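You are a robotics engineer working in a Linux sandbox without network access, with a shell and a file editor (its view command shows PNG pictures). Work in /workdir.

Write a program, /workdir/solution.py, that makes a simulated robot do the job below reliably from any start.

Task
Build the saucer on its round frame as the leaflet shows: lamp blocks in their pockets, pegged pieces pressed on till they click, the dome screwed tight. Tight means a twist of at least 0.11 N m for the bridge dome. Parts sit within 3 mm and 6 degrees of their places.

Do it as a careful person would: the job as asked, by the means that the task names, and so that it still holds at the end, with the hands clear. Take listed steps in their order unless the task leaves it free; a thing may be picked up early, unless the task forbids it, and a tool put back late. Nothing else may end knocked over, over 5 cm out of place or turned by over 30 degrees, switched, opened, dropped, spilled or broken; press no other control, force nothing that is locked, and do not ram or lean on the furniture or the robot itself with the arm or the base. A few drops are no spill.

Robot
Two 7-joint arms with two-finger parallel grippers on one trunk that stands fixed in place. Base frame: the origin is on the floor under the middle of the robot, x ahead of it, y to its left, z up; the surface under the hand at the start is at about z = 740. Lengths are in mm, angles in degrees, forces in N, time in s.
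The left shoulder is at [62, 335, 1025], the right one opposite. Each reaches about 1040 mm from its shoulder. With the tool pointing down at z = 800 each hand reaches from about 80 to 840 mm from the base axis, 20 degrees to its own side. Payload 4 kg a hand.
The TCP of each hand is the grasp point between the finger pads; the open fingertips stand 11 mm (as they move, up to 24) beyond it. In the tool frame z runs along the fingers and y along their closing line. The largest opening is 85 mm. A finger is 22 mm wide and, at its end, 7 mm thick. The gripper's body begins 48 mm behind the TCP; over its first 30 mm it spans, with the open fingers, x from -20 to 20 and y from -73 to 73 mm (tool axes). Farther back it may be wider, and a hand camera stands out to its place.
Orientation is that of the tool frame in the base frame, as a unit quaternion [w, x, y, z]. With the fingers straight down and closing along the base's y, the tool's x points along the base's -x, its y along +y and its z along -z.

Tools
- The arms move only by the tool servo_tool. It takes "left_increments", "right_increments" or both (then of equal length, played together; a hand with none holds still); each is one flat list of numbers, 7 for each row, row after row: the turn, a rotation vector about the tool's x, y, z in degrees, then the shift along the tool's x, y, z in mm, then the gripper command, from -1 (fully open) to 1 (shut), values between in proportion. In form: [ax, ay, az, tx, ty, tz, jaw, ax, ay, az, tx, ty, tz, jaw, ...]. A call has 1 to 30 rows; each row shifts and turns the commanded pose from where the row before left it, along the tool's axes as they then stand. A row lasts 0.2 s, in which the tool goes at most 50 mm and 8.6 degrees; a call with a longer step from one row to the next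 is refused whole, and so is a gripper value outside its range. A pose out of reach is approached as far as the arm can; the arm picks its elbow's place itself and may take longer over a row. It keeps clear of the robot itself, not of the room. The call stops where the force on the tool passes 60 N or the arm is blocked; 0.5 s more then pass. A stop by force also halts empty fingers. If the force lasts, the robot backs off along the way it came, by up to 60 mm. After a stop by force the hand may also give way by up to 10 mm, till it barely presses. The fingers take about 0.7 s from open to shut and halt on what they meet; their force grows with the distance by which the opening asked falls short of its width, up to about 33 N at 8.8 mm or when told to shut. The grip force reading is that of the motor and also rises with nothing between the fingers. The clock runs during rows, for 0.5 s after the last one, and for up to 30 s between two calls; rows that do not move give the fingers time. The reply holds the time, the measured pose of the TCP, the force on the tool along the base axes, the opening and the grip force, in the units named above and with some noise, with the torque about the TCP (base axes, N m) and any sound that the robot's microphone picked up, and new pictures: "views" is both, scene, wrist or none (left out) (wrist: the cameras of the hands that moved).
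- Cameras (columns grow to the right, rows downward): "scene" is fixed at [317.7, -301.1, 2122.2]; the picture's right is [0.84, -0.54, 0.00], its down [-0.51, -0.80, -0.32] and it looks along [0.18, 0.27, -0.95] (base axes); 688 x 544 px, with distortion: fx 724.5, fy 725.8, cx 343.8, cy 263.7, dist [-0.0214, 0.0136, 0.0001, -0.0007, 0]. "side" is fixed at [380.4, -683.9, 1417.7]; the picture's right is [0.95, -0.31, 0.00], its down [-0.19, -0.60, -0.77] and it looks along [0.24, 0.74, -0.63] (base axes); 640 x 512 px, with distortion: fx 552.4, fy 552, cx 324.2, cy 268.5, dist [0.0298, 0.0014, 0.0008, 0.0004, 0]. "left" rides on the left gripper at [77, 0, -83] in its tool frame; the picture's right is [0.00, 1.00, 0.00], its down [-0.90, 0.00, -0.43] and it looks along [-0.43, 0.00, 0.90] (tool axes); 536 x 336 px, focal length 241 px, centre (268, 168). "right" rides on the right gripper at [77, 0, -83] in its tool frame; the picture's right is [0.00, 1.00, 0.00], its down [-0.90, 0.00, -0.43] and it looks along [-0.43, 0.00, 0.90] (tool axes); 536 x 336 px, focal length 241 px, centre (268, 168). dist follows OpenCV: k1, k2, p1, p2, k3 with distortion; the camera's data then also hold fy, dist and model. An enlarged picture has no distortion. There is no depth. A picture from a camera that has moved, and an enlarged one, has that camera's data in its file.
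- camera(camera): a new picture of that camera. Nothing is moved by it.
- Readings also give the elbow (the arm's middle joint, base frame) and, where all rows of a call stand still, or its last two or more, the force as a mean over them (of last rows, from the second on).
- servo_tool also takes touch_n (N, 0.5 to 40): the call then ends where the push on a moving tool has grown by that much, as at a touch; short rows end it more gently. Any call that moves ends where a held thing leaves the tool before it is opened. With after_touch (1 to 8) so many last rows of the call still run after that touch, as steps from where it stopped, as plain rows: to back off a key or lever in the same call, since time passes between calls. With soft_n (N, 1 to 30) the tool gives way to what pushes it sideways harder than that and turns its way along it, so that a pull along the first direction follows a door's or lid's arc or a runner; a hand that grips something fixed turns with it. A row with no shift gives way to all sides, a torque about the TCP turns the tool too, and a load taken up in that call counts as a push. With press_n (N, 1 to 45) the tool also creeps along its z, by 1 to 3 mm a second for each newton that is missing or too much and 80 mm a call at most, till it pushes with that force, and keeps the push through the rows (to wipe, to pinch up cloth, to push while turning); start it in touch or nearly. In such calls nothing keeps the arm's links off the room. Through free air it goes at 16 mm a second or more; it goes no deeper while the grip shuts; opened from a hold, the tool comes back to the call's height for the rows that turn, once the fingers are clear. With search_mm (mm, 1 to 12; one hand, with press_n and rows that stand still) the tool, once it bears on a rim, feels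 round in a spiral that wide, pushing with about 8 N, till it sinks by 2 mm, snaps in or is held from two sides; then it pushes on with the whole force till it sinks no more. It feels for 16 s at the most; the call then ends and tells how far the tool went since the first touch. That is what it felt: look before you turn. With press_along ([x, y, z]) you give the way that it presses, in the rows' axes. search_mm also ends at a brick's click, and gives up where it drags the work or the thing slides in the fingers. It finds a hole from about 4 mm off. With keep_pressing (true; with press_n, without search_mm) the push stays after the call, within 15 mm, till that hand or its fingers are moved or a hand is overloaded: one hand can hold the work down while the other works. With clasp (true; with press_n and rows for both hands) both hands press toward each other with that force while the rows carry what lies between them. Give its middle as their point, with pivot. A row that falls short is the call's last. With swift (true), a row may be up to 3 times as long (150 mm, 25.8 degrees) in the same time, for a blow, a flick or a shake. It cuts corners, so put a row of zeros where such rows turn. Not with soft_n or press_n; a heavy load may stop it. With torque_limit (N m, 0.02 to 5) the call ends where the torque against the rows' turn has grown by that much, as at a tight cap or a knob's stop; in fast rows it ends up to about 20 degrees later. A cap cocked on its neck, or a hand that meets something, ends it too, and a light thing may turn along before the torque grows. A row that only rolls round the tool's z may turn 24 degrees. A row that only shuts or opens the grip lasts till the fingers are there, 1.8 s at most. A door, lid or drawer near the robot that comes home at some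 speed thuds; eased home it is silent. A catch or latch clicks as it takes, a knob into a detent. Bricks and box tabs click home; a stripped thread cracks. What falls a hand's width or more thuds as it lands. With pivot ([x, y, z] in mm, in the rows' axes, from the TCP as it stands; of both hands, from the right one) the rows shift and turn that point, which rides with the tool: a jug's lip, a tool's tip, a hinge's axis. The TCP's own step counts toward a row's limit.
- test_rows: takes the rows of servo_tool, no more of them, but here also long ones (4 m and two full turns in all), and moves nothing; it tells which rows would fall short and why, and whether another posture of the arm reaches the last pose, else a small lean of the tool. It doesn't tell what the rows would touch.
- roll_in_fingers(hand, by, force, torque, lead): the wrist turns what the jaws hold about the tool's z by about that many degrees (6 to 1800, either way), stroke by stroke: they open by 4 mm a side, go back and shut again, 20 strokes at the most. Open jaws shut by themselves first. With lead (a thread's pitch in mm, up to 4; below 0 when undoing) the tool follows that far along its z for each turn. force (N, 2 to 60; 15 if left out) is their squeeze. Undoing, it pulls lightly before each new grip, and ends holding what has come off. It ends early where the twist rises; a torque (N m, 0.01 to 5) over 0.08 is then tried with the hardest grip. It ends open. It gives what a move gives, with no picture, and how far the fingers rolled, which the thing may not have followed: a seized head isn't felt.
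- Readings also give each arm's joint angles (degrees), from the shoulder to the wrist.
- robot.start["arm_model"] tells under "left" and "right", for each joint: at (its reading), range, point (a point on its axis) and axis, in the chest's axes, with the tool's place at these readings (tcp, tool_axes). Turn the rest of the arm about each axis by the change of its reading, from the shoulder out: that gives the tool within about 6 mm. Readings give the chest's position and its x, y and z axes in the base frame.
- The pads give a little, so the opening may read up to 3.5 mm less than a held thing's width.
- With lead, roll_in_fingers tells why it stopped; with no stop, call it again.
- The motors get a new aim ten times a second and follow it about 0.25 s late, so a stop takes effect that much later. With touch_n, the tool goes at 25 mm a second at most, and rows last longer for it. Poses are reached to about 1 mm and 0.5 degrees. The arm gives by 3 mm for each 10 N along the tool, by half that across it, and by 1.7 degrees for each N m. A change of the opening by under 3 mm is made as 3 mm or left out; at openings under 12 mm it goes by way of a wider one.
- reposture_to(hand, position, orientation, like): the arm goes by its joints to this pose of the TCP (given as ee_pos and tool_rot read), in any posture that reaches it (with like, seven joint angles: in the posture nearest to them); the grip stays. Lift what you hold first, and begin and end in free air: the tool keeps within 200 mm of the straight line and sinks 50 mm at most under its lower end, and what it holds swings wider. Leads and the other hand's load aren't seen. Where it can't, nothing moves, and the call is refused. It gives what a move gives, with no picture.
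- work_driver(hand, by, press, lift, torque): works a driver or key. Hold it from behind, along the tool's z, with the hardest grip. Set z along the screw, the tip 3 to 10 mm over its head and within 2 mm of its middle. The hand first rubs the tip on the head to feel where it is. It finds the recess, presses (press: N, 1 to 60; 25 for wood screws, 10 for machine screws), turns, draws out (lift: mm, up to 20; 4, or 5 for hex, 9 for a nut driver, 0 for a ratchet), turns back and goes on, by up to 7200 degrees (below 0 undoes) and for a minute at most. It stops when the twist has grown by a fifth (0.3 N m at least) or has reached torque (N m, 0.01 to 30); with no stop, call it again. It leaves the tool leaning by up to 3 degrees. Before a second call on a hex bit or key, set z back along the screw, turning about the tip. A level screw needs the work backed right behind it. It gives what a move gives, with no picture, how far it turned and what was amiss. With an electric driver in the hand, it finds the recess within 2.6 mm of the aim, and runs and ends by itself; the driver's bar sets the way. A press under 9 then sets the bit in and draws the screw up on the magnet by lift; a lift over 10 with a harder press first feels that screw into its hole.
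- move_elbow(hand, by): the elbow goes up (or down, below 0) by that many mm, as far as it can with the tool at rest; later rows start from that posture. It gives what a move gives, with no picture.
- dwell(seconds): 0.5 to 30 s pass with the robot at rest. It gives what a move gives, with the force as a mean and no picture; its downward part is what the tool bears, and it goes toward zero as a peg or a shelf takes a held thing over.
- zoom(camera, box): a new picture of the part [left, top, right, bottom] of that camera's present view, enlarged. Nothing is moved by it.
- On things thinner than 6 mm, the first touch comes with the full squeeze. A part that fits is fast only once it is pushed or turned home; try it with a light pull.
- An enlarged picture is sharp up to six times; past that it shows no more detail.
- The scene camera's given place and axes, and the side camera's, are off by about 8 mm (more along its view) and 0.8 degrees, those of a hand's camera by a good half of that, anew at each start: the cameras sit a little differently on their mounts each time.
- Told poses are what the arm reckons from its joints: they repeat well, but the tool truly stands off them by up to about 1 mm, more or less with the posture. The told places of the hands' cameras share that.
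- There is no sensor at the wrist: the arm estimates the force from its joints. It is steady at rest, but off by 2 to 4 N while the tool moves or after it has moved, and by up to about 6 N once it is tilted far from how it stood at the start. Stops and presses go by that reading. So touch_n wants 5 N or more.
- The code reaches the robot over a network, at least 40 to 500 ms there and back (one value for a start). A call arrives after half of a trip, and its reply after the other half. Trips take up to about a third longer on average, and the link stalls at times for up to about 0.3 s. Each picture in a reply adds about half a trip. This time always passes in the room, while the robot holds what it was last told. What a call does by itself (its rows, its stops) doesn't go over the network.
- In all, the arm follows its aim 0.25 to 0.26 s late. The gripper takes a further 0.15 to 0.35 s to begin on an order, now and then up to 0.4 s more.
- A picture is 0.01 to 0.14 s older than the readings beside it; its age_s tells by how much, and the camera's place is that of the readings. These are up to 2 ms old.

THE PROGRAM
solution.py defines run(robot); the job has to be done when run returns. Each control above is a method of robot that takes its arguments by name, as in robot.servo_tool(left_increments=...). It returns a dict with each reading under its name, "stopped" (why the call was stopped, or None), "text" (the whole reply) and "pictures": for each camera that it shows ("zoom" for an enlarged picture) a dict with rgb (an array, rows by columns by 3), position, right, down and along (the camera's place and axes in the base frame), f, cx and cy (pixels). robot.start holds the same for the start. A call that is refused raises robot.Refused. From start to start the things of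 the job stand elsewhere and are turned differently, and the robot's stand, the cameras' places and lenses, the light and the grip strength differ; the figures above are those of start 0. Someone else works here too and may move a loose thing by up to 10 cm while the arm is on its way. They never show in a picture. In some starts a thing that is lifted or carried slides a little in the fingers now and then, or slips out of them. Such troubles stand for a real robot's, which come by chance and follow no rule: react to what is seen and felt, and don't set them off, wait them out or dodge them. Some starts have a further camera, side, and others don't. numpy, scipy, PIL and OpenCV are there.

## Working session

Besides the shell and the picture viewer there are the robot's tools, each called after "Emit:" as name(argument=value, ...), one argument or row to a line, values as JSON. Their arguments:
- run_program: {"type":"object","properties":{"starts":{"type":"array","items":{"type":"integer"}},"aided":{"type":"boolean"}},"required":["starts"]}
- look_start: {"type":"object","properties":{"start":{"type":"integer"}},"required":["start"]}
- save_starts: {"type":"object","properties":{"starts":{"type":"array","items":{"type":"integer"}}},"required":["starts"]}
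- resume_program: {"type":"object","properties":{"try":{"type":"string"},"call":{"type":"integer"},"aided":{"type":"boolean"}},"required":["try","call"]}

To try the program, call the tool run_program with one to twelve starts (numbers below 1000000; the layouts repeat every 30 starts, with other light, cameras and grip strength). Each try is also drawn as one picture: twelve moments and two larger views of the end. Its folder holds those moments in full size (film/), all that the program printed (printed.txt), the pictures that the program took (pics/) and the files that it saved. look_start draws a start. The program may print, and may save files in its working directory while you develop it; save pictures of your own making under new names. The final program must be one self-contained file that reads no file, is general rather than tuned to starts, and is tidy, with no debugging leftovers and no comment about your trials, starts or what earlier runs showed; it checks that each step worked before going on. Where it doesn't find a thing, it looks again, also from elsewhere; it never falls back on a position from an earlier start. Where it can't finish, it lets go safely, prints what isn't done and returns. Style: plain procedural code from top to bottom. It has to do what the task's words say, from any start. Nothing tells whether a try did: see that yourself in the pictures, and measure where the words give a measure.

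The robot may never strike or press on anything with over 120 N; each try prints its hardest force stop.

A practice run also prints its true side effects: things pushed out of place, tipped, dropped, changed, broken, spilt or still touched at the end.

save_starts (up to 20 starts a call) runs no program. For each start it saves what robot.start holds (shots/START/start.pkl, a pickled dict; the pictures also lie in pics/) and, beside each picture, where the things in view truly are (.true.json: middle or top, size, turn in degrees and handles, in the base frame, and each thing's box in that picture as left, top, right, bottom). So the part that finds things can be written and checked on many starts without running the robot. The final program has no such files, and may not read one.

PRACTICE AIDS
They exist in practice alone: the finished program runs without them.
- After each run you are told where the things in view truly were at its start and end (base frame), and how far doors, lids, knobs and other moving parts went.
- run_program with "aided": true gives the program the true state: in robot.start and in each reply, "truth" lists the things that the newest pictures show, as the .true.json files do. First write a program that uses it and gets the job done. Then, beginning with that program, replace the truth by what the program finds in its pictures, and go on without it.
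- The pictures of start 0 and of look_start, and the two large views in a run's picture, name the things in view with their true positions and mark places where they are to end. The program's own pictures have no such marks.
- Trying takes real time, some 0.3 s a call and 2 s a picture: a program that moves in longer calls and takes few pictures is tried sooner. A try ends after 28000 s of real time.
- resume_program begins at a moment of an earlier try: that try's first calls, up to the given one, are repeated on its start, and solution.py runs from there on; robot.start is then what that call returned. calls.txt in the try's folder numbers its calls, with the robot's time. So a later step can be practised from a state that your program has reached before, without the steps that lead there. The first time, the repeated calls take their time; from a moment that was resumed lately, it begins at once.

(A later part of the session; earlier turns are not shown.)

View /workdir/v/scenes0.png

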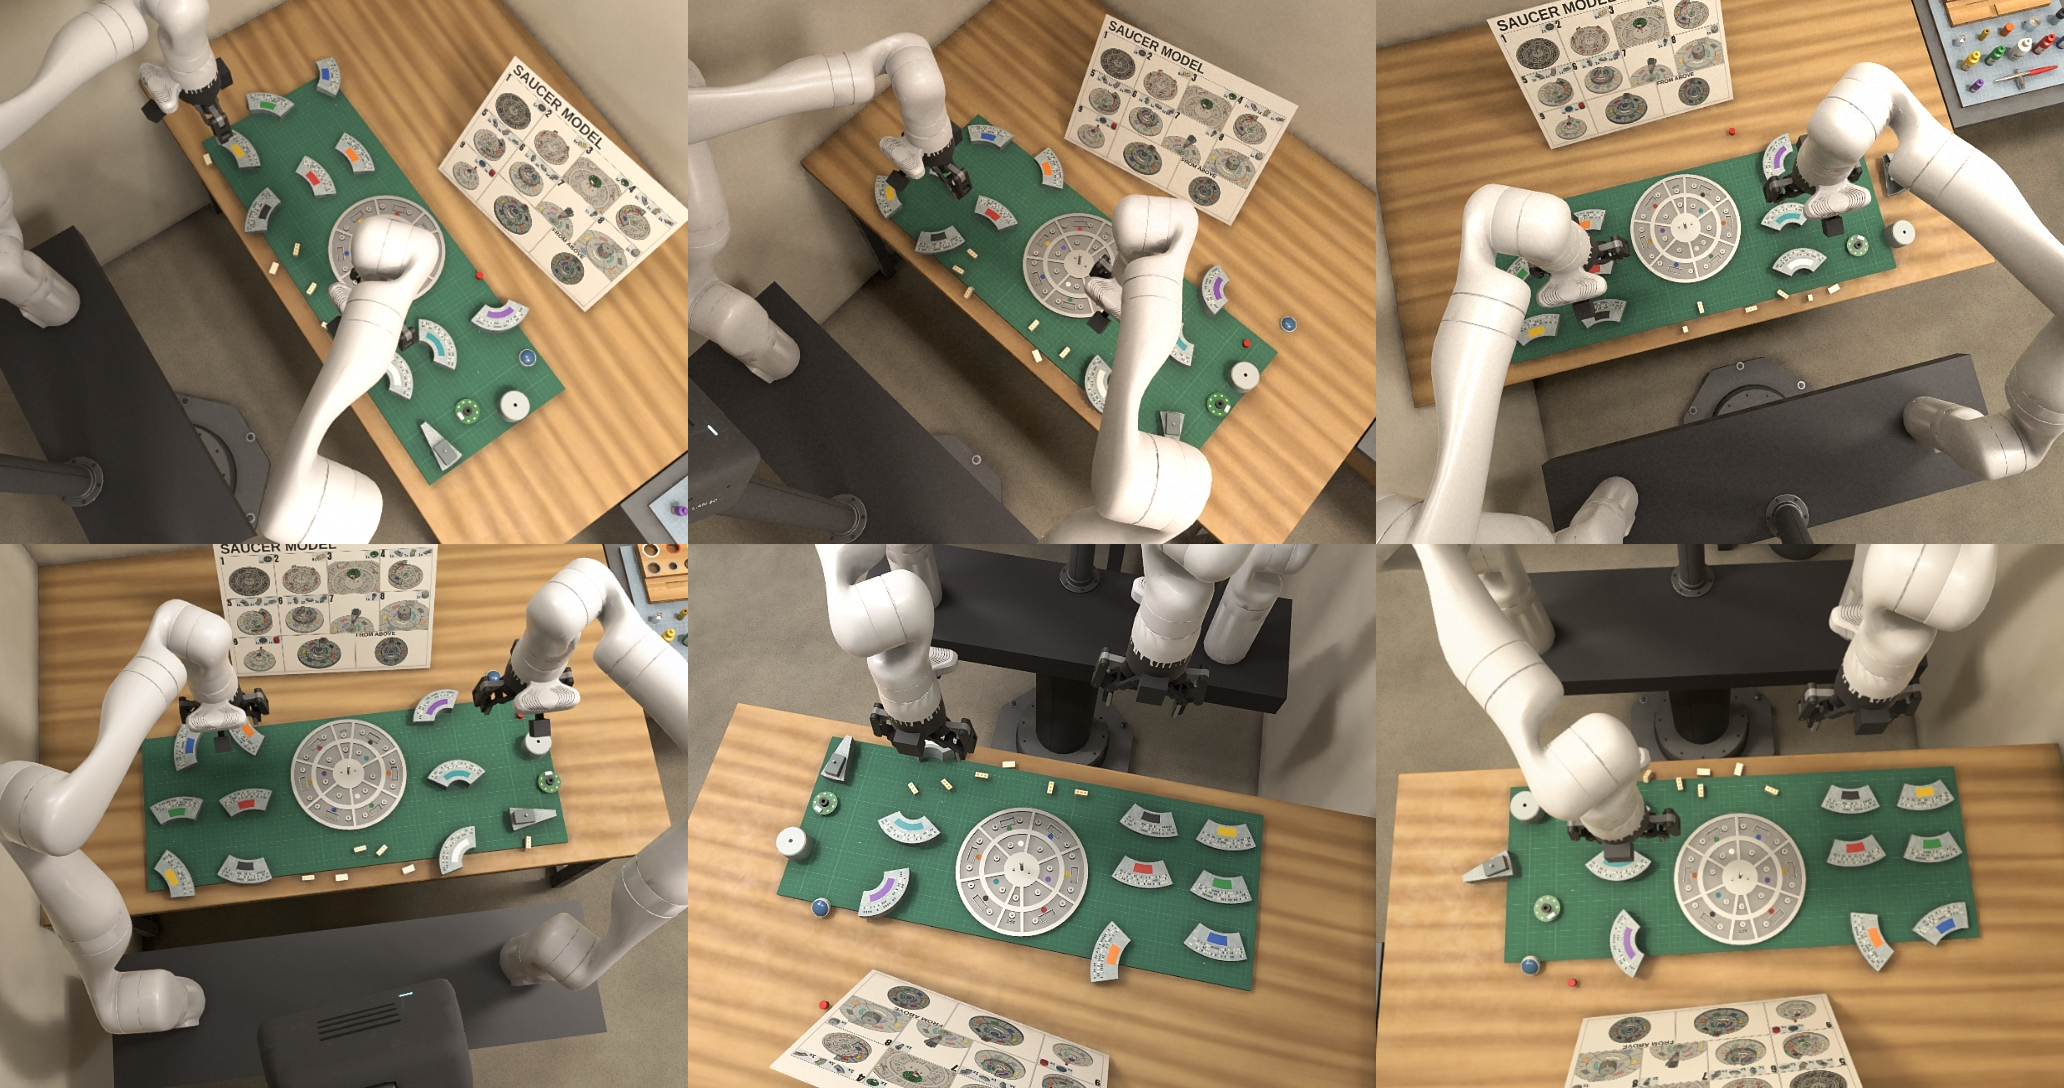

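View /workdir/v/scenes1.png

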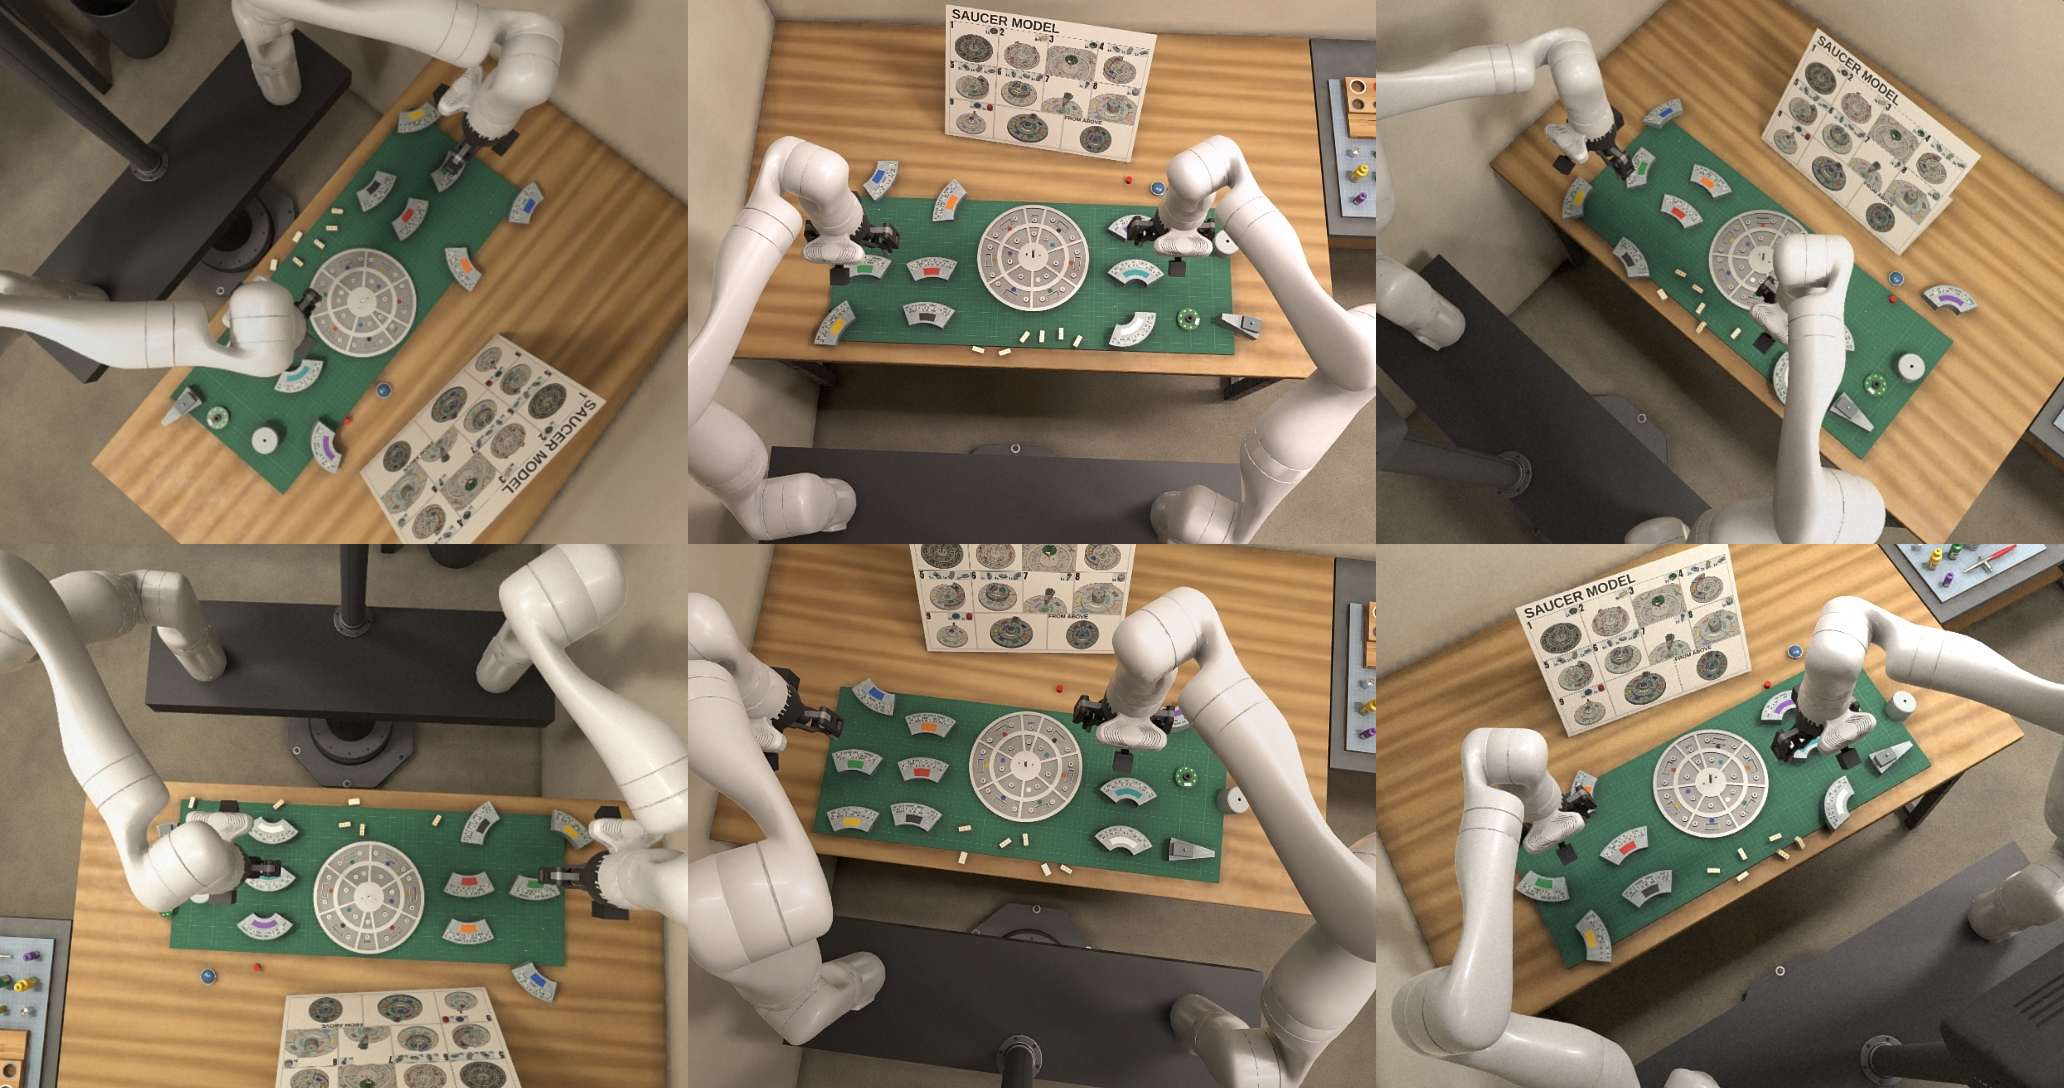

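```bash
cd /workdir; python3 -c "
import json,glob
from collections import defaultdict
D=defaultdict(list)
for i in range(30):
    th={}
    for f in glob.glob(f'shots/{i}/pics/*.true.json'):
        for t in json.load(open(f))['things']:
            th[(t['name'],tuple(t['centre']))]=t
    for (n,c),t in th.items(): D[n].append((i,c,t['size'],t['yaw'],t['tilt'],t['foot_top_z']))
for n,l in D.items():
    print(n,len(l))
    if 'lamp' in n:
        print('  tilts',[ (a[4],a[5][0]) for a in l])
    else:
        print('  ',l[0][2], [(a[0],a[4],a[5][0]) for a in l if a[4]!=0 or a[5][0]!=750])
    import numpy as np
    c=np.array([a[1] for a in l]); print('  range',c.min(0),c.max(0))
"
```

```text
window lamp block 180
  tilts [(90, 740.0), (90, 740.0), (90, 740.0), (0, 750.0), (0, 750.0), (0, 750.0), (37, 740.0), (0, 750.0), (0, 750.0), (0, 750.0), (90, 740.0), (0, 750.0), (0, 750.0), (0, 740.0), (90, 740.0), (90, 740.0), (0, 750.0), (90, 740.0), (90, 740.0), (90, 740.0), (0, 750.0), (0, 740.0), (0, 750.0), (0, 750.0), (0, 750.0), (90, 740.0), (0, 750.0), (0, 750.0), (0, 750.0), (0, 750.0), (0, 750.0), (39, 740.0), (90, 740.0), (0, 750.0), (0, 750.0), (90, 740.0), (0, 750.0), (0, 750.0), (90, 740.0), (0, 750.0), (90, 740.0), (0, 750.0), (0, 740.0), (0, 750.0), (0, 750.0), (0, 740.0), (0, 750.0), (0, 750.0), (90, 740.0), (0, 750.0), (0, 750.0), (35, 740.0), (0, 750.0), (0, 750.0), (0, 750.0), (90, 740.0), (0, 750.0), (0, 750.0), (0, 750.0), (0, 750.0), (90, 740.0), (0, 750.0), (0, 750.0), (0, 740.0), (90, 740.0), (0, 750.0), (0, 740.0), (0, 750.0), (0, 750.0), (0, 750.0), (31, 740.0), (49, 740.0), (0, 750.0), (0, 750.0), (0, 740.0), (0, 750.0), (0, 750.0), (0, 750.0), (0, 750.0), (0, 750.0), (0, 750.0), (90, 740.0), (0, 750.0), (0, 750.0), (0, 750.0), (0, 750.0), (0, 750.0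), (0, 750.0), (90, 740.0), (0, 740.0), (0, 750.0), (0, 750.0), (0, 750.0), (0, 750.0), (42, 740.0), (0, 750.0), (0, 750.0), (0, 750.0), (0, 750.0), (0, 750.0), (0, 740.0), (0, 750.0), (0, 750.0), (0, 750.0), (0, 750.0), (0, 750.0), (0, 750.0), (38, 740.0), (0, 750.0), (0, 750.0), (0, 750.0), (32, 740.0), (0, 750.0), (38, 739.0), (0, 750.0), (0, 750.0), (90, 740.0), (0, 750.0), (0, 750.0), (0, 750.0), (0, 750.0), (0, 740.0), (90, 740.0), (0, 750.0), (0, 750.0), (90, 740.0), (0, 750.0), (0, 750.0), (0, 750.0), (0, 750.0), (0, 750.0), (0, 750.0), (0, 750.0), (0, 750.0), (0, 740.0), (0, 750.0), (0, 740.0), (90, 740.0), (90, 740.0), (0, 750.0), (90, 740.0), (90, 740.0), (28, 740.0), (90, 740.0), (0, 750.0), (0, 750.0), (0, 750.0), (0, 750.0), (90, 740.0), (180, 740.0), (90, 740.0), (0, 750.0), (90, 740.0), (0, 740.0), (36, 740.0), (0, 750.0), (0, 750.0), (0, 750.0), (0, 750.0), (31, 740.0), (0, 750.0), (90, 740.0), (0, 750.0), (0, 740.0), (0, 750.0), (0, 750.0), (0, 750.0), (0, 750.0), (0, 750.0), (0, 750.0), (0, 750.0), (0, 750.0), (0, 740.0), (90, 740.0), (90, 740.0), (0, 750.0), (0, 740.0), (90, 740.0), (0, 750.0), (0, 750.0)]
  range [ 259. -377.  744.] [534. 439. 756.]
bridge tower 30
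   [54.0, 53.0, 37.0] [(2, 13, 739.0), (10, 18, 736.0), (11, 17, 739.0), (20, 14, 739.0)]
  range [ 413. -471.  764.] [ 730. -240.  768.]
red hatch deck panel 30
   [93.0, 87.0, 15.0] []
  range [438. 124. 757.] [638. 324. 757.]
yellow hatch deck panel 30
   [56.0, 108.0, 15.0] [(9, 11, 739.0), (14, 12, 737.0), (19, 11, 738.0), (22, 12, 738.0), (26, 10, 739.0), (28, 11, 738.0), (29, 10, 737.0)]
  range [301. 296. 753.] [535. 516. 757.]
blue hatch deck panel 30
   [96.0, 76.0, 15.0] [(0, 11, 740.0), (2, 12, 738.0), (6, 12, 734.0), (7, 7, 740.0), (8, 11, 734.0), (9, 8, 740.0), (13, 11, 736.0), (14, 8, 740.0), (15, 12, 738.0), (16, 8, 738.0), (17, 8, 740.0), (18, 8, 740.0), (22, 9, 738.0), (24, 12, 734.0), (27, 7, 740.0), (28, 15, 731.0)]
  range [573. 263. 753.] [810. 479. 757.]
green hatch deck panel 30
   [96.0, 76.0, 15.0] [(21, 10, 740.0), (27, 11, 737.0)]
  range [428. 262. 755.] [647. 537. 757.]
orange hatch deck panel 30
   [56.0, 108.0, 15.0] [(12, 15, 736.0), (14, 0, 740.0), (19, 10, 739.0), (20, 13, 739.0), (24, 8, 738.0), (25, 10, 738.0), (26, 11, 739.0)]
  range [531. 120. 748.] [778. 336. 757.]
black hatch deck panel 30
   [93.0, 87.0, 15.0] []
  range [293. 120. 757.] [540. 320. 757.]
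purple band hull piece 30
   [65.0, 109.0, 28.0] [(1, 9, 739.0), (6, 11, 738.0), (8, 0, 740.0), (10, 12, 734.0), (13, 0, 740.0), (22, 0, 740.0), (24, 7, 740.0), (25, 5, 740.0)]
  range [ 578. -449.  754.] [854. -77. 764.]
white band hull piece 30
   [117.0, 55.0, 28.0] [(4, 16, 737.0), (18, 17, 738.0)]
  range [ 285. -378.  761.] [540. -85. 764.]
teal band hull piece 30
   [65.0, 109.0, 28.0] []
  range [ 394. -305.  764.] [ 671. -105.  764.]
```

```bash
cd /workdir; mkdir -p dev; cat > dev/base.py <<'EOF'
import numpy as np, cv2, pickle
from scipy.spatial.transform import Rotation as Rot

def quat_R(q):
    return Rot.from_quat([q[1], q[2], q[3], q[0]]).as_matrix()
def R_quat(R):
    x, y, z, w = Rot.from_matrix(R).as_quat()
    return [w, x, y, z]
def Rz(a): return Rot.from_euler('z', a, degrees=True).as_matrix()
def Ry(a): return Rot.from_euler('y', a, degrees=True).as_matrix()
def Rx(a): return Rot.from_euler('x', a, degrees=True).as_matrix()
DOWN = np.diag([-1., 1., -1.])
S = {}
def pose(h):
    r = S['r']
    return np.array(r[h + '_ee_pos'], float), quat_R(r[h + '_tool_rot'])
def rows_to(p0, R0, p1, R1, jaw, step=45, turn=8):
    rv = Rot.from_matrix(R0.T @ R1).as_rotvec(degrees=True)
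    n = int(max(1, np.ceil(np.linalg.norm(p1 - p0) / step), np.ceil(np.linalg.norm(rv) / turn)))
    rows = []
    R = R0
    for i in range(n):
        rows.append(list(rv / n) + list(R.T @ (p1 - p0) / n) + [jaw])
        R = R @ Rot.from_rotvec(rv / n, degrees=True).as_matrix()
    return rows
def go(robot, h, p, R=None, jaw=-1, step=45, turn=8, **kw):
    p0, R0 = pose(h)
    if R is None: R = R0
    rows = rows_to(p0, R0, np.array(p, float), R, jaw, step, turn)
    kw.setdefault('views', 'none')
    for i in range(0, len(rows), 30):
        S['r'] = robot.servo_tool(**{h + '_increments': [float(v) for r in rows[i:i + 30] for v in r]}, **kw)
    p2, R2 = pose(h)
    print('go', h, np.round(p, 1), 'err', np.round(p2 - p, 1), np.round(Rot.from_matrix(R2 @ R.T).as_rotvec(degrees=True), 2), S['r']['stopped'], S['r'][h+'_joint angles'])
    return S['r']
EOF
cat dev/base.py > solution.py; cat >> solution.py <<'EOF'
def run(robot):
    S['r'] = robot.start
    print(robot.start.get('truth'))
    r = robot.zoom(camera='scene', box=[250, 0, 480, 170])
    print(r['text']); print({k:(v if k!='rgb' else v.shape) for k,v in r['pictures']['zoom'].items()})
    go(robot, 'left', [450, 450, 1050], DOWN)
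    r = go(robot, 'right', [700, -40, 1000], Ry(-25) @ DOWN, views='wrist')
    print(r['text'])
    r = robot.zoom(camera='right', box=[100, 20, 436, 230])
    print(r['text']); print({k:(v if k!='rgb' else v.shape) for k,v in r['pictures']['zoom'].items()})
    r = robot.zoom(camera='right', box=[200, 100, 300, 200])
    print({k:(v if k!='rgb' else v.shape) for k,v in r['pictures']['zoom'].items()})
    r = robot.zoom(camera='right', box=[0, 0, 536, 336])
    print({k:(v if k!='rgb' else v.shape) for k,v in r['pictures']['zoom'].items()})
    r = robot.zoom(camera='right', box=[200, 100, 240, 130])
    print({k:(v if k!='rgb' else v.shape) for k,v in r['pictures']['zoom'].items()})
EOF
```

```text
(no output)
```

Emit:
run_program(
  starts=[7],
  aided=true,
)

```text
start 7: the program ran to its end; ended at 4 s after 7 calls; force stops 0; side effects: none; picture: runs/003_start7/film.png
truly, at the start (base frame, mm): window lamp block middle [369.0, 65.0, 746.0], turned -104.0 degrees; window lamp block middle [399.0, -64.0, 756.0], turned -3.0 degrees; window lamp block middle [397.0, -29.0, 756.0], turned 146.0 degrees; window lamp block middle [366.0, 11.0, 746.0], turned -70.0 degrees; window lamp block middle [406.0, -103.0, 756.0], turned 0.0 degrees; window lamp block middle [392.0, -137.0, 756.0], turned -27.0 degrees; bridge tower middle [610.0, -446.0, 768.0], turned 175.0 degrees; red hatch deck panel middle [538.0, 174.0, 757.0], turned -126.0 degrees; yellow hatch deck panel middle [405.0, 359.0, 757.0], turned -127.0 degrees; blue hatch deck panel middle [733.0, 300.0, 753.0], turned 6.0 degrees; green hatch deck panel middle [536.0, 318.0, 757.0], turned 64.0 degrees; orange hatch deck panel middle [688.0, 144.0, 757.0], turned 74.0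 degrees; black hatch deck panel middle [440.0, 170.0, 757.0], turned -53.0 degrees; purple band hull piece middle [637.0, -255.0, 764.0], turned -155.0 degrees; white band hull piece middle [417.0, -249.0, 764.0], turned -55.0 degrees; teal band hull piece middle [537.0, -255.0, 764.0], turned -22.0 degrees
truly, at the end (base frame, mm): window lamp block middle [369.0, 65.0, 746.0], turned -104.0 degrees; window lamp block middle [399.0, -64.0, 756.0], turned -3.0 degrees; window lamp block middle [397.0, -29.0, 756.0], turned 146.0 degrees; window lamp block middle [366.0, 11.0, 746.0], turned -70.0 degrees; window lamp block middle [406.0, -103.0, 756.0], turned 0.0 degrees; window lamp block middle [392.0, -137.0, 756.0], turned -27.0 degrees; bridge tower middle [610.0, -446.0, 768.0], turned 175.0 degrees; red hatch deck panel middle [538.0, 174.0, 757.0], turned -126.0 degrees; yellow hatch deck panel middle [405.0, 359.0, 757.0], turned -127.0 degrees; blue hatch deck panel middle [733.0, 300.0, 753.0], turned 6.0 degrees; green hatch deck panel middle [536.0, 318.0, 757.0], turned 64.0 degrees; orange hatch deck panel middle [688.0, 144.0, 757.0], turned 74.0 degrees; black hatch deck panel middle [440.0, 170.0, 757.0], turned -53.0 degrees; purple band hull piece middle [637.0, -255.0, 764.0], turned -155.0 degrees; white band hull piece middle [417.0, -249.0, 764.0], turned -55.0 degrees; teal band hull piece middle [537.0, -255.0, 764.0], turned -22.0 degrees
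-255.0, 764.0], 'size': [65.0, 109.0, 28.0], 'yaw': -22.0, 'tilt': 0, 'foot_top_z': [750.0, 778.0]}]
2.98 times; it has an f, cx and cy of its own
{'position': array([  92.2,  -50.8, 2211.6]), 'right': array([ 0.0286, -0.9996,  0.    ]), 'down': array([-0.9588, -0.0275, -0.2827]), 'along': array([ 0.2826,  0.0081, -0.9592]), 'f': 2159.8, 'cx': 280.2, 'cy': 803.9, 'age_s': 0.031, 'rgb': (541, 688, 3)}
go left [ 450  450 1050] err [0.  0.2 0.7] [-0.11 -0.23  0.  ] None [-59.3, 24.8, -62.4, 88.1, 22.0, 80.4, 175.4]
go right [ 700  -40 1000] err [0.5 0.2 0.1] [-0.14  0.29  0.09] None [12.2, 47.5, -42.0, 58.0, 49.1, 67.7, 128.3]
time: 3.9
left_ee_pos: [450.2, 449.2, 1050.3]
left_tool_rot: [0.001, 0.0, 1.0, 0.001]
left_ft_force: [0.4, 0.5, 0.6]
left_wrist_torque: [-0.12, -0.04, 0.02]
left_finger_gap: 85.0
left_grip_force: 0.0
left_joint angles: [-58.8, 24.7, -62.1, 88.1, 22.1, 80.4, 175.2]
left_elbow: [140.9, 480.9, 1409.0]
right_ee_pos: [700.5, -39.8, 1000.1]
right_tool_rot: [0.214, -0.001, 0.977, -0.001]
right_ft_force: [-1.6, -1.4, -0.8]
right_wrist_torque: [0.29, -0.18, 0.16]
right_finger_gap: 85.0
right_grip_force: 0.0
right_joint angles: [12.2, 47.5, -42.0, 58.0, 49.1, 67.7, 128.3]
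right_elbow: [361.8, -271.9, 1312.2]
right joints allow a turn about the tool's z of: [350.0, -50.0]
chest position: [-0.0, 0.0, 1024.8]
chest axes: [[1.0, 0.0, 0.0], [0.0, 1.0, 0.0], [0.0, 0.0, 1.0]]
1.60 times; it has an f, cx and cy of its own
{'position': array([ 594.6,  -39.7, 1042.4]), 'right': array([-0.0016,  1.    , -0.0022]), 'down': array([0.64  , 0.0027, 0.7684]), 'along': array([ 7.684e-01, -2.000e-04, -6.400e-01]), 'f': 384.0, 'cx': 268.0, 'cy': 236.6, 'age_s': 0.024, 'rgb': (336, 536, 3)}
{'position': array([ 594.7,  -40. , 1042.6]), 'right': array([-0.0014,  1.    , -0.0019]), 'down': array([0.6388, 0.0023, 0.7693]), 'along': array([ 7.693e-01, -1.000e-04, -6.388e-01]), 'f': 808.8, 'cx': 328.5, 'cy': 228.5, 'age_s': 0.034, 'rgb': (336, 536, 3)}
{'position': array([ 594.8,  -40.4, 1042.8]), 'right': array([-0.0014,  1.    , -0.0013]), 'down': array([0.6385, 0.0018, 0.7696]), 'along': array([ 7.696e-01,  3.000e-04, -6.386e-01]), 'f': 240.7, 'cx': 268.0, 'cy': 168.0, 'age_s': 0.031, 'rgb': (336, 536, 3)}
{'position': array([ 594.8,  -40.5, 1042.8]), 'right': array([-1.4e-03,  1.0e+00, -9.0e-04]), 'down': array([0.6384, 0.0015, 0.7697]), 'along': array([ 7.697e-01,  5.000e-04, -6.384e-01]), 'f': 2696.1, 'cx': 805.6, 'cy': 761.6, 'age_s': 0.018, 'rgb': (336, 536, 3)}
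```

```bash
cd /workdir; ls -R runs/003_start7; cat runs/003_start7/calls.txt; head -c 3000 runs/003_start7/printed.txt
```

```text
runs/003_start7:
calls.txt
film
film.png
pics
printed.txt
solution.py

runs/003_start7/film:
00_0s.png
01_0s.png
02_0s.png
03_0s.png
04_0s.png
05_0s.png
06_4s.png
07_4s.png
08_4s.png
09_4s.png
10_4s.png
11_4s.png

runs/003_start7/pics:
000_left.json
000_left.png
000_right.json
000_right.png
000_scene.json
000_scene.png
000_side.json
000_side.png
001_zoom.json
001_zoom.png
003_right.json
003_right.png
004_zoom.json
004_zoom.png
005_zoom.json
005_zoom.png
006_zoom.json
006_zoom.png
007_zoom.json
007_zoom.png
1 0.1 s zoom
2 1.9 s servo_tool
3 3.9 s servo_tool
4 4.0 s zoom
5 4.1 s zoom
6 4.2 s zoom
7 4.4 s zoom
[{'name': 'window lamp block', 'centre': [369.0, 65.0, 746.0], 'size': [24.0, 9.0, 13.0], 'yaw': -104.0, 'tilt': 0, 'foot_top_z': [740.0, 753.0]}, {'name': 'window lamp block', 'centre': [399.0, -64.0, 756.0], 'size': [24.0, 9.0, 13.0], 'yaw': -3.0, 'tilt': 0, 'foot_top_z': [750.0, 763.0]}, {'name': 'window lamp block', 'centre': [397.0, -29.0, 756.0], 'size': [24.0, 9.0, 13.0], 'yaw': 146.0, 'tilt': 0, 'foot_top_z': [750.0, 763.0]}, {'name': 'window lamp block', 'centre': [366.0, 11.0, 746.0], 'size': [24.0, 9.0, 13.0], 'yaw': -70.0, 'tilt': 0, 'foot_top_z': [740.0, 753.0]}, {'name': 'window lamp block', 'centre': [406.0, -103.0, 756.0], 'size': [24.0, 9.0, 13.0], 'yaw': 0.0, 'tilt': 0, 'foot_top_z': [750.0, 763.0]}, {'name': 'window lamp block', 'centre': [392.0, -137.0, 756.0], 'size': [24.0, 9.0, 13.0], 'yaw': -27.0, 'tilt': 0, 'foot_top_z': [750.0, 763.0]}, {'name': 'bridge tower', 'centre': [610.0, -446.0, 768.0], 'size': [54.0, 53.0, 37.0], 'yaw': 175.0, 'tilt': 0, 'foot_top_z': [750.0, 787.0]}, {'name': 'red hatch deck panel', 'centre':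 [538.0, 174.0, 757.0], 'size': [93.0, 87.0, 15.0], 'yaw': -126.0, 'tilt': 0, 'foot_top_z': [750.0, 765.0]}, {'name': 'yellow hatch deck panel', 'centre': [405.0, 359.0, 757.0], 'size': [56.0, 108.0, 15.0], 'yaw': -127.0, 'tilt': 0, 'foot_top_z': [750.0, 765.0]}, {'name': 'blue hatch deck panel', 'centre': [733.0, 300.0, 753.0], 'size': [96.0, 76.0, 15.0], 'yaw': 6.0, 'tilt': 7, 'foot_top_z': [740.0, 767.0]}, {'name': 'green hatch deck panel', 'centre': [536.0, 318.0, 757.0], 'size': [96.0, 76.0, 15.0], 'yaw': 64.0, 'tilt': 0, 'foot_top_z': [750.0, 765.0]}, {'name': 'orange hatch deck panel', 'centre': [688.0, 144.0, 757.0], 'size': [56.0, 108.0, 15.0], 'yaw': 74.0, 'tilt': 0, 'foot_top_z': [750.0, 765.0]}, {'name': 'black hatch deck panel', 'centre': [440.0, 170.0, 757.0], 'size': [93.0, 87.0, 15.0], 'yaw': -53.0, 'tilt': 0, 'foot_top_z': [750.0, 765.0]}, {'name': 'purple band hull piece', 'centre': [637.0, -255.0, 764.0], 'size': [65.0, 109.0, 28.0], 'yaw': -155.0, 'tilt': 0, 'foot_top_z': [750.0, 778.0]}, {'name': 'white band hull piece', 'centre': [417.0, -249.0, 764.0], 'size': [117.0, 55.0, 28.0], 'yaw': -55.0, 'tilt': 0, 'foot_top_z': [750.0, 778.0]}, {'name': 'teal band hull piece', 'centre': [537.0, -255.0, 764.0], 'size': [65.0, 109.0, 28.0], 'yaw': -22.0, 'tilt': 0, 'foot_top_z': [750.0, 778.0]}]
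2.98 times; it has an f, cx and cy of its own
{'position': array([  92.2,  -50.8, 2211.6]), 'right': array([ 0.0286, -0.9996,  0.    ]), 'down': array([-0.9588, -0.0275, -0.2827]), 'along': array([ 0.2826,  0.0081, -0.9592]), 'f': 2159.8, 'cx': 280.2, 'cy': 803.9, 'age_s': 0.031, 'rgb': (541, 688, 3)}
go left [ 450  450 1050] err [0.  0.2 0.7] [-0.11 -0.23  0.  ] None [-59.3, 24.8, -62.4, 88.1, 22.0, 80.4, 175.4]
go right [ 700  -40 1000] err [0.5 0.2 0.1] [-0.14  0.29  0.09] None [12.2, 47.5, -42.0, 58.0, 49.1, 67.7, 128.3]
time: 3.9
left_ee_pos: [450.2, 449.2, 1050.3]
left_tool_rot: [0.001, 0.0, 1.0, 0
```

View /workdir/runs/003_start7/film.png

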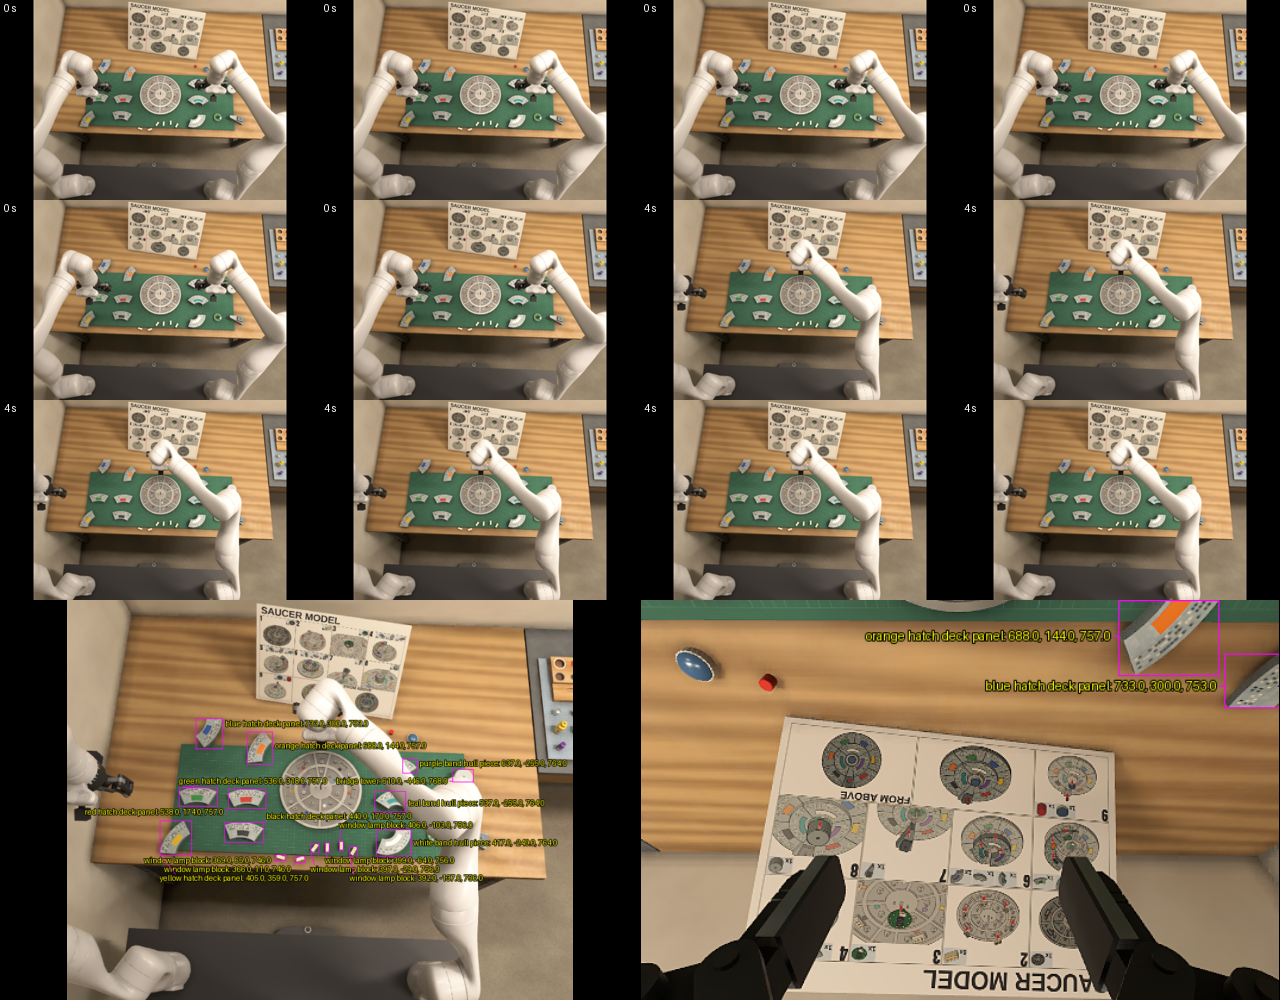

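```bash
cd /workdir; cat >> dev/base.py <<'EOF'
def mosaic(robot, cam, box, z, name):
    W, H = 536, 336
    w, h = W / z, H / z
    out = np.zeros((int((box[3]-box[1])*z), int((box[2]-box[0])*z), 3), np.uint8)
    y = box[1]
    while y < box[3] - 1:
        x = box[0]
        while x < box[2] - 1:
            x0, y0 = min(x, W - w), min(y, H - h)
            p = robot.zoom(camera=cam, box=[x0, y0, x0 + w, y0 + h])['pictures']['zoom']
            k = 240.7 * z / p['f']
            M = np.array([[k, 0, (268 - box[0]) * z - k * p['cx']], [0, k, (168 - box[1]) * z - k * p['cy']]])
            cv2.warpAffine(p['rgb'], M, out.shape[1::-1], out, cv2.INTER_LINEAR, cv2.BORDER_TRANSPARENT)
            x += w - 2
        y += h - 2
    cv2.imwrite(name + '.png', out[:, :, ::-1])
    cam = dict(p); cam.update(rgb=out, f=240.7*z, cx=(268-box[0])*z, cy=(168-box[1])*z)
    pickle.dump(cam, open(name + '.pkl', 'wb'))
EOF
cat dev/base.py > solution.py; cat >> solution.py <<'EOF'
def run(robot):
    S['r'] = robot.start
    go(robot, 'left', [450, 450, 1050], DOWN)
    r = go(robot, 'right', [720, -40, 1040], Ry(-33) @ DOWN, views='wrist')
    robot.dwell(seconds=1)
    mosaic(robot, 'right', [100, 40, 420, 290], 6, 'leaf')
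    r = go(robot, 'right', [540, -30, 900], Ry(25) @ DOWN, views='wrist')
    robot.dwell(seconds=1)
    mosaic(robot, 'right', [140, 20, 400, 270], 4, 'frame')
EOF
```

```text
(no output)
```

Emit:
run_program(
  starts=[7],
)

```text
start 7: the program ran to its end; ended at 14 s after 33 calls; force stops 0; side effects: none; picture: runs/004_start7/film.png
truly, at the start (base frame, mm): window lamp block middle [369.0, 65.0, 746.0], turned -104.0 degrees; window lamp block middle [399.0, -64.0, 756.0], turned -3.0 degrees; window lamp block middle [397.0, -29.0, 756.0], turned 146.0 degrees; window lamp block middle [366.0, 11.0, 746.0], turned -70.0 degrees; window lamp block middle [406.0, -103.0, 756.0], turned 0.0 degrees; window lamp block middle [392.0, -137.0, 756.0], turned -27.0 degrees; bridge tower middle [610.0, -446.0, 768.0], turned 175.0 degrees; red hatch deck panel middle [538.0, 174.0, 757.0], turned -126.0 degrees; yellow hatch deck panel middle [405.0, 359.0, 757.0], turned -127.0 degrees; blue hatch deck panel middle [733.0, 300.0, 753.0], turned 6.0 degrees; green hatch deck panel middle [536.0, 318.0, 757.0], turned 64.0 degrees; orange hatch deck panel middle [688.0, 144.0, 757.0], turned 74.0 degrees; black hatch deck panel middle [440.0, 170.0, 757.0], turned -53.0 degrees; purple band hull piece middle [637.0, -255.0, 764.0], turned -155.0 degrees; white band hull piece middle [417.0, -249.0, 764.0], turned -55.0 degrees; teal band hull piece middle [537.0, -255.0, 764.0], turned -22.0 degrees
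truly, at the end (base frame, mm): window lamp block middle [369.0, 65.0, 746.0], turned -104.0 degrees; window lamp block middle [399.0, -64.0, 756.0], turned -3.0 degrees; window lamp block middle [397.0, -29.0, 756.0], turned 146.0 degrees; window lamp block middle [366.0, 11.0, 746.0], turned -70.0 degrees; window lamp block middle [406.0, -103.0, 756.0], turned 0.0 degrees; window lamp block middle [392.0, -137.0, 756.0], turned -27.0 degrees; bridge tower middle [610.0, -446.0, 768.0], turned 175.0 degrees; red hatch deck panel middle [538.0, 174.0, 757.0], turned -126.0 degrees; yellow hatch deck panel middle [405.0, 359.0, 757.0], turned -127.0 degrees; blue hatch deck panel middle [733.0, 300.0, 753.0], turned 6.0 degrees; green hatch deck panel middle [536.0, 318.0, 757.0], turned 64.0 degrees; orange hatch deck panel middle [688.0, 144.0, 757.0], turned 74.0 degrees; black hatch deck panel middle [440.0, 170.0, 757.0], turned -53.0 degrees; purple band hull piece middle [637.0, -255.0, 764.0], turned -155.0 degrees; white band hull piece middle [417.0, -249.0, 764.0], turned -55.0 degrees; teal band hull piece middle [537.0, -255.0, 764.0], turned -22.0 degrees
go left [ 450  450 1050] err [ 0.1 -1.   0.4] [ 0.11 -0.11  0.  ] None [-58.8, 24.7, -62.0, 88.1, 22.0, 80.4, 175.2]
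go right [ 720  -40 1040] err [-0.4  0.8 -0.3] [ 0.21  0.23 -0.3 ] None [12.7, 44.1, -40.6, 60.3, 53.7, 63.1, 124.6]
go right [540 -30 900] err [ 0.7 -1.9  0.5] [-0.06 -0.29  0.25] None [14.7, 67.1, -47.7, 36.1, 26.7, 105.9, 137.8]
```

```bash
cd /workdir; ls runs/*/
```

```text
runs/003_start7/:
calls.txt
film
film.png
pics
printed.txt
solution.py

runs/004_start7/:
calls.txt
film
film.png
frame.pkl
frame.png
leaf.pkl
leaf.png
pics
printed.txt
solution.py
```

```bash
cd /workdir; python3 -c "
import cv2
a=cv2.imread('runs/004_start7/leaf.png'); cv2.imwrite('v/leaf.png',a[::-1,::-1])"
```

```text
(no output)
```

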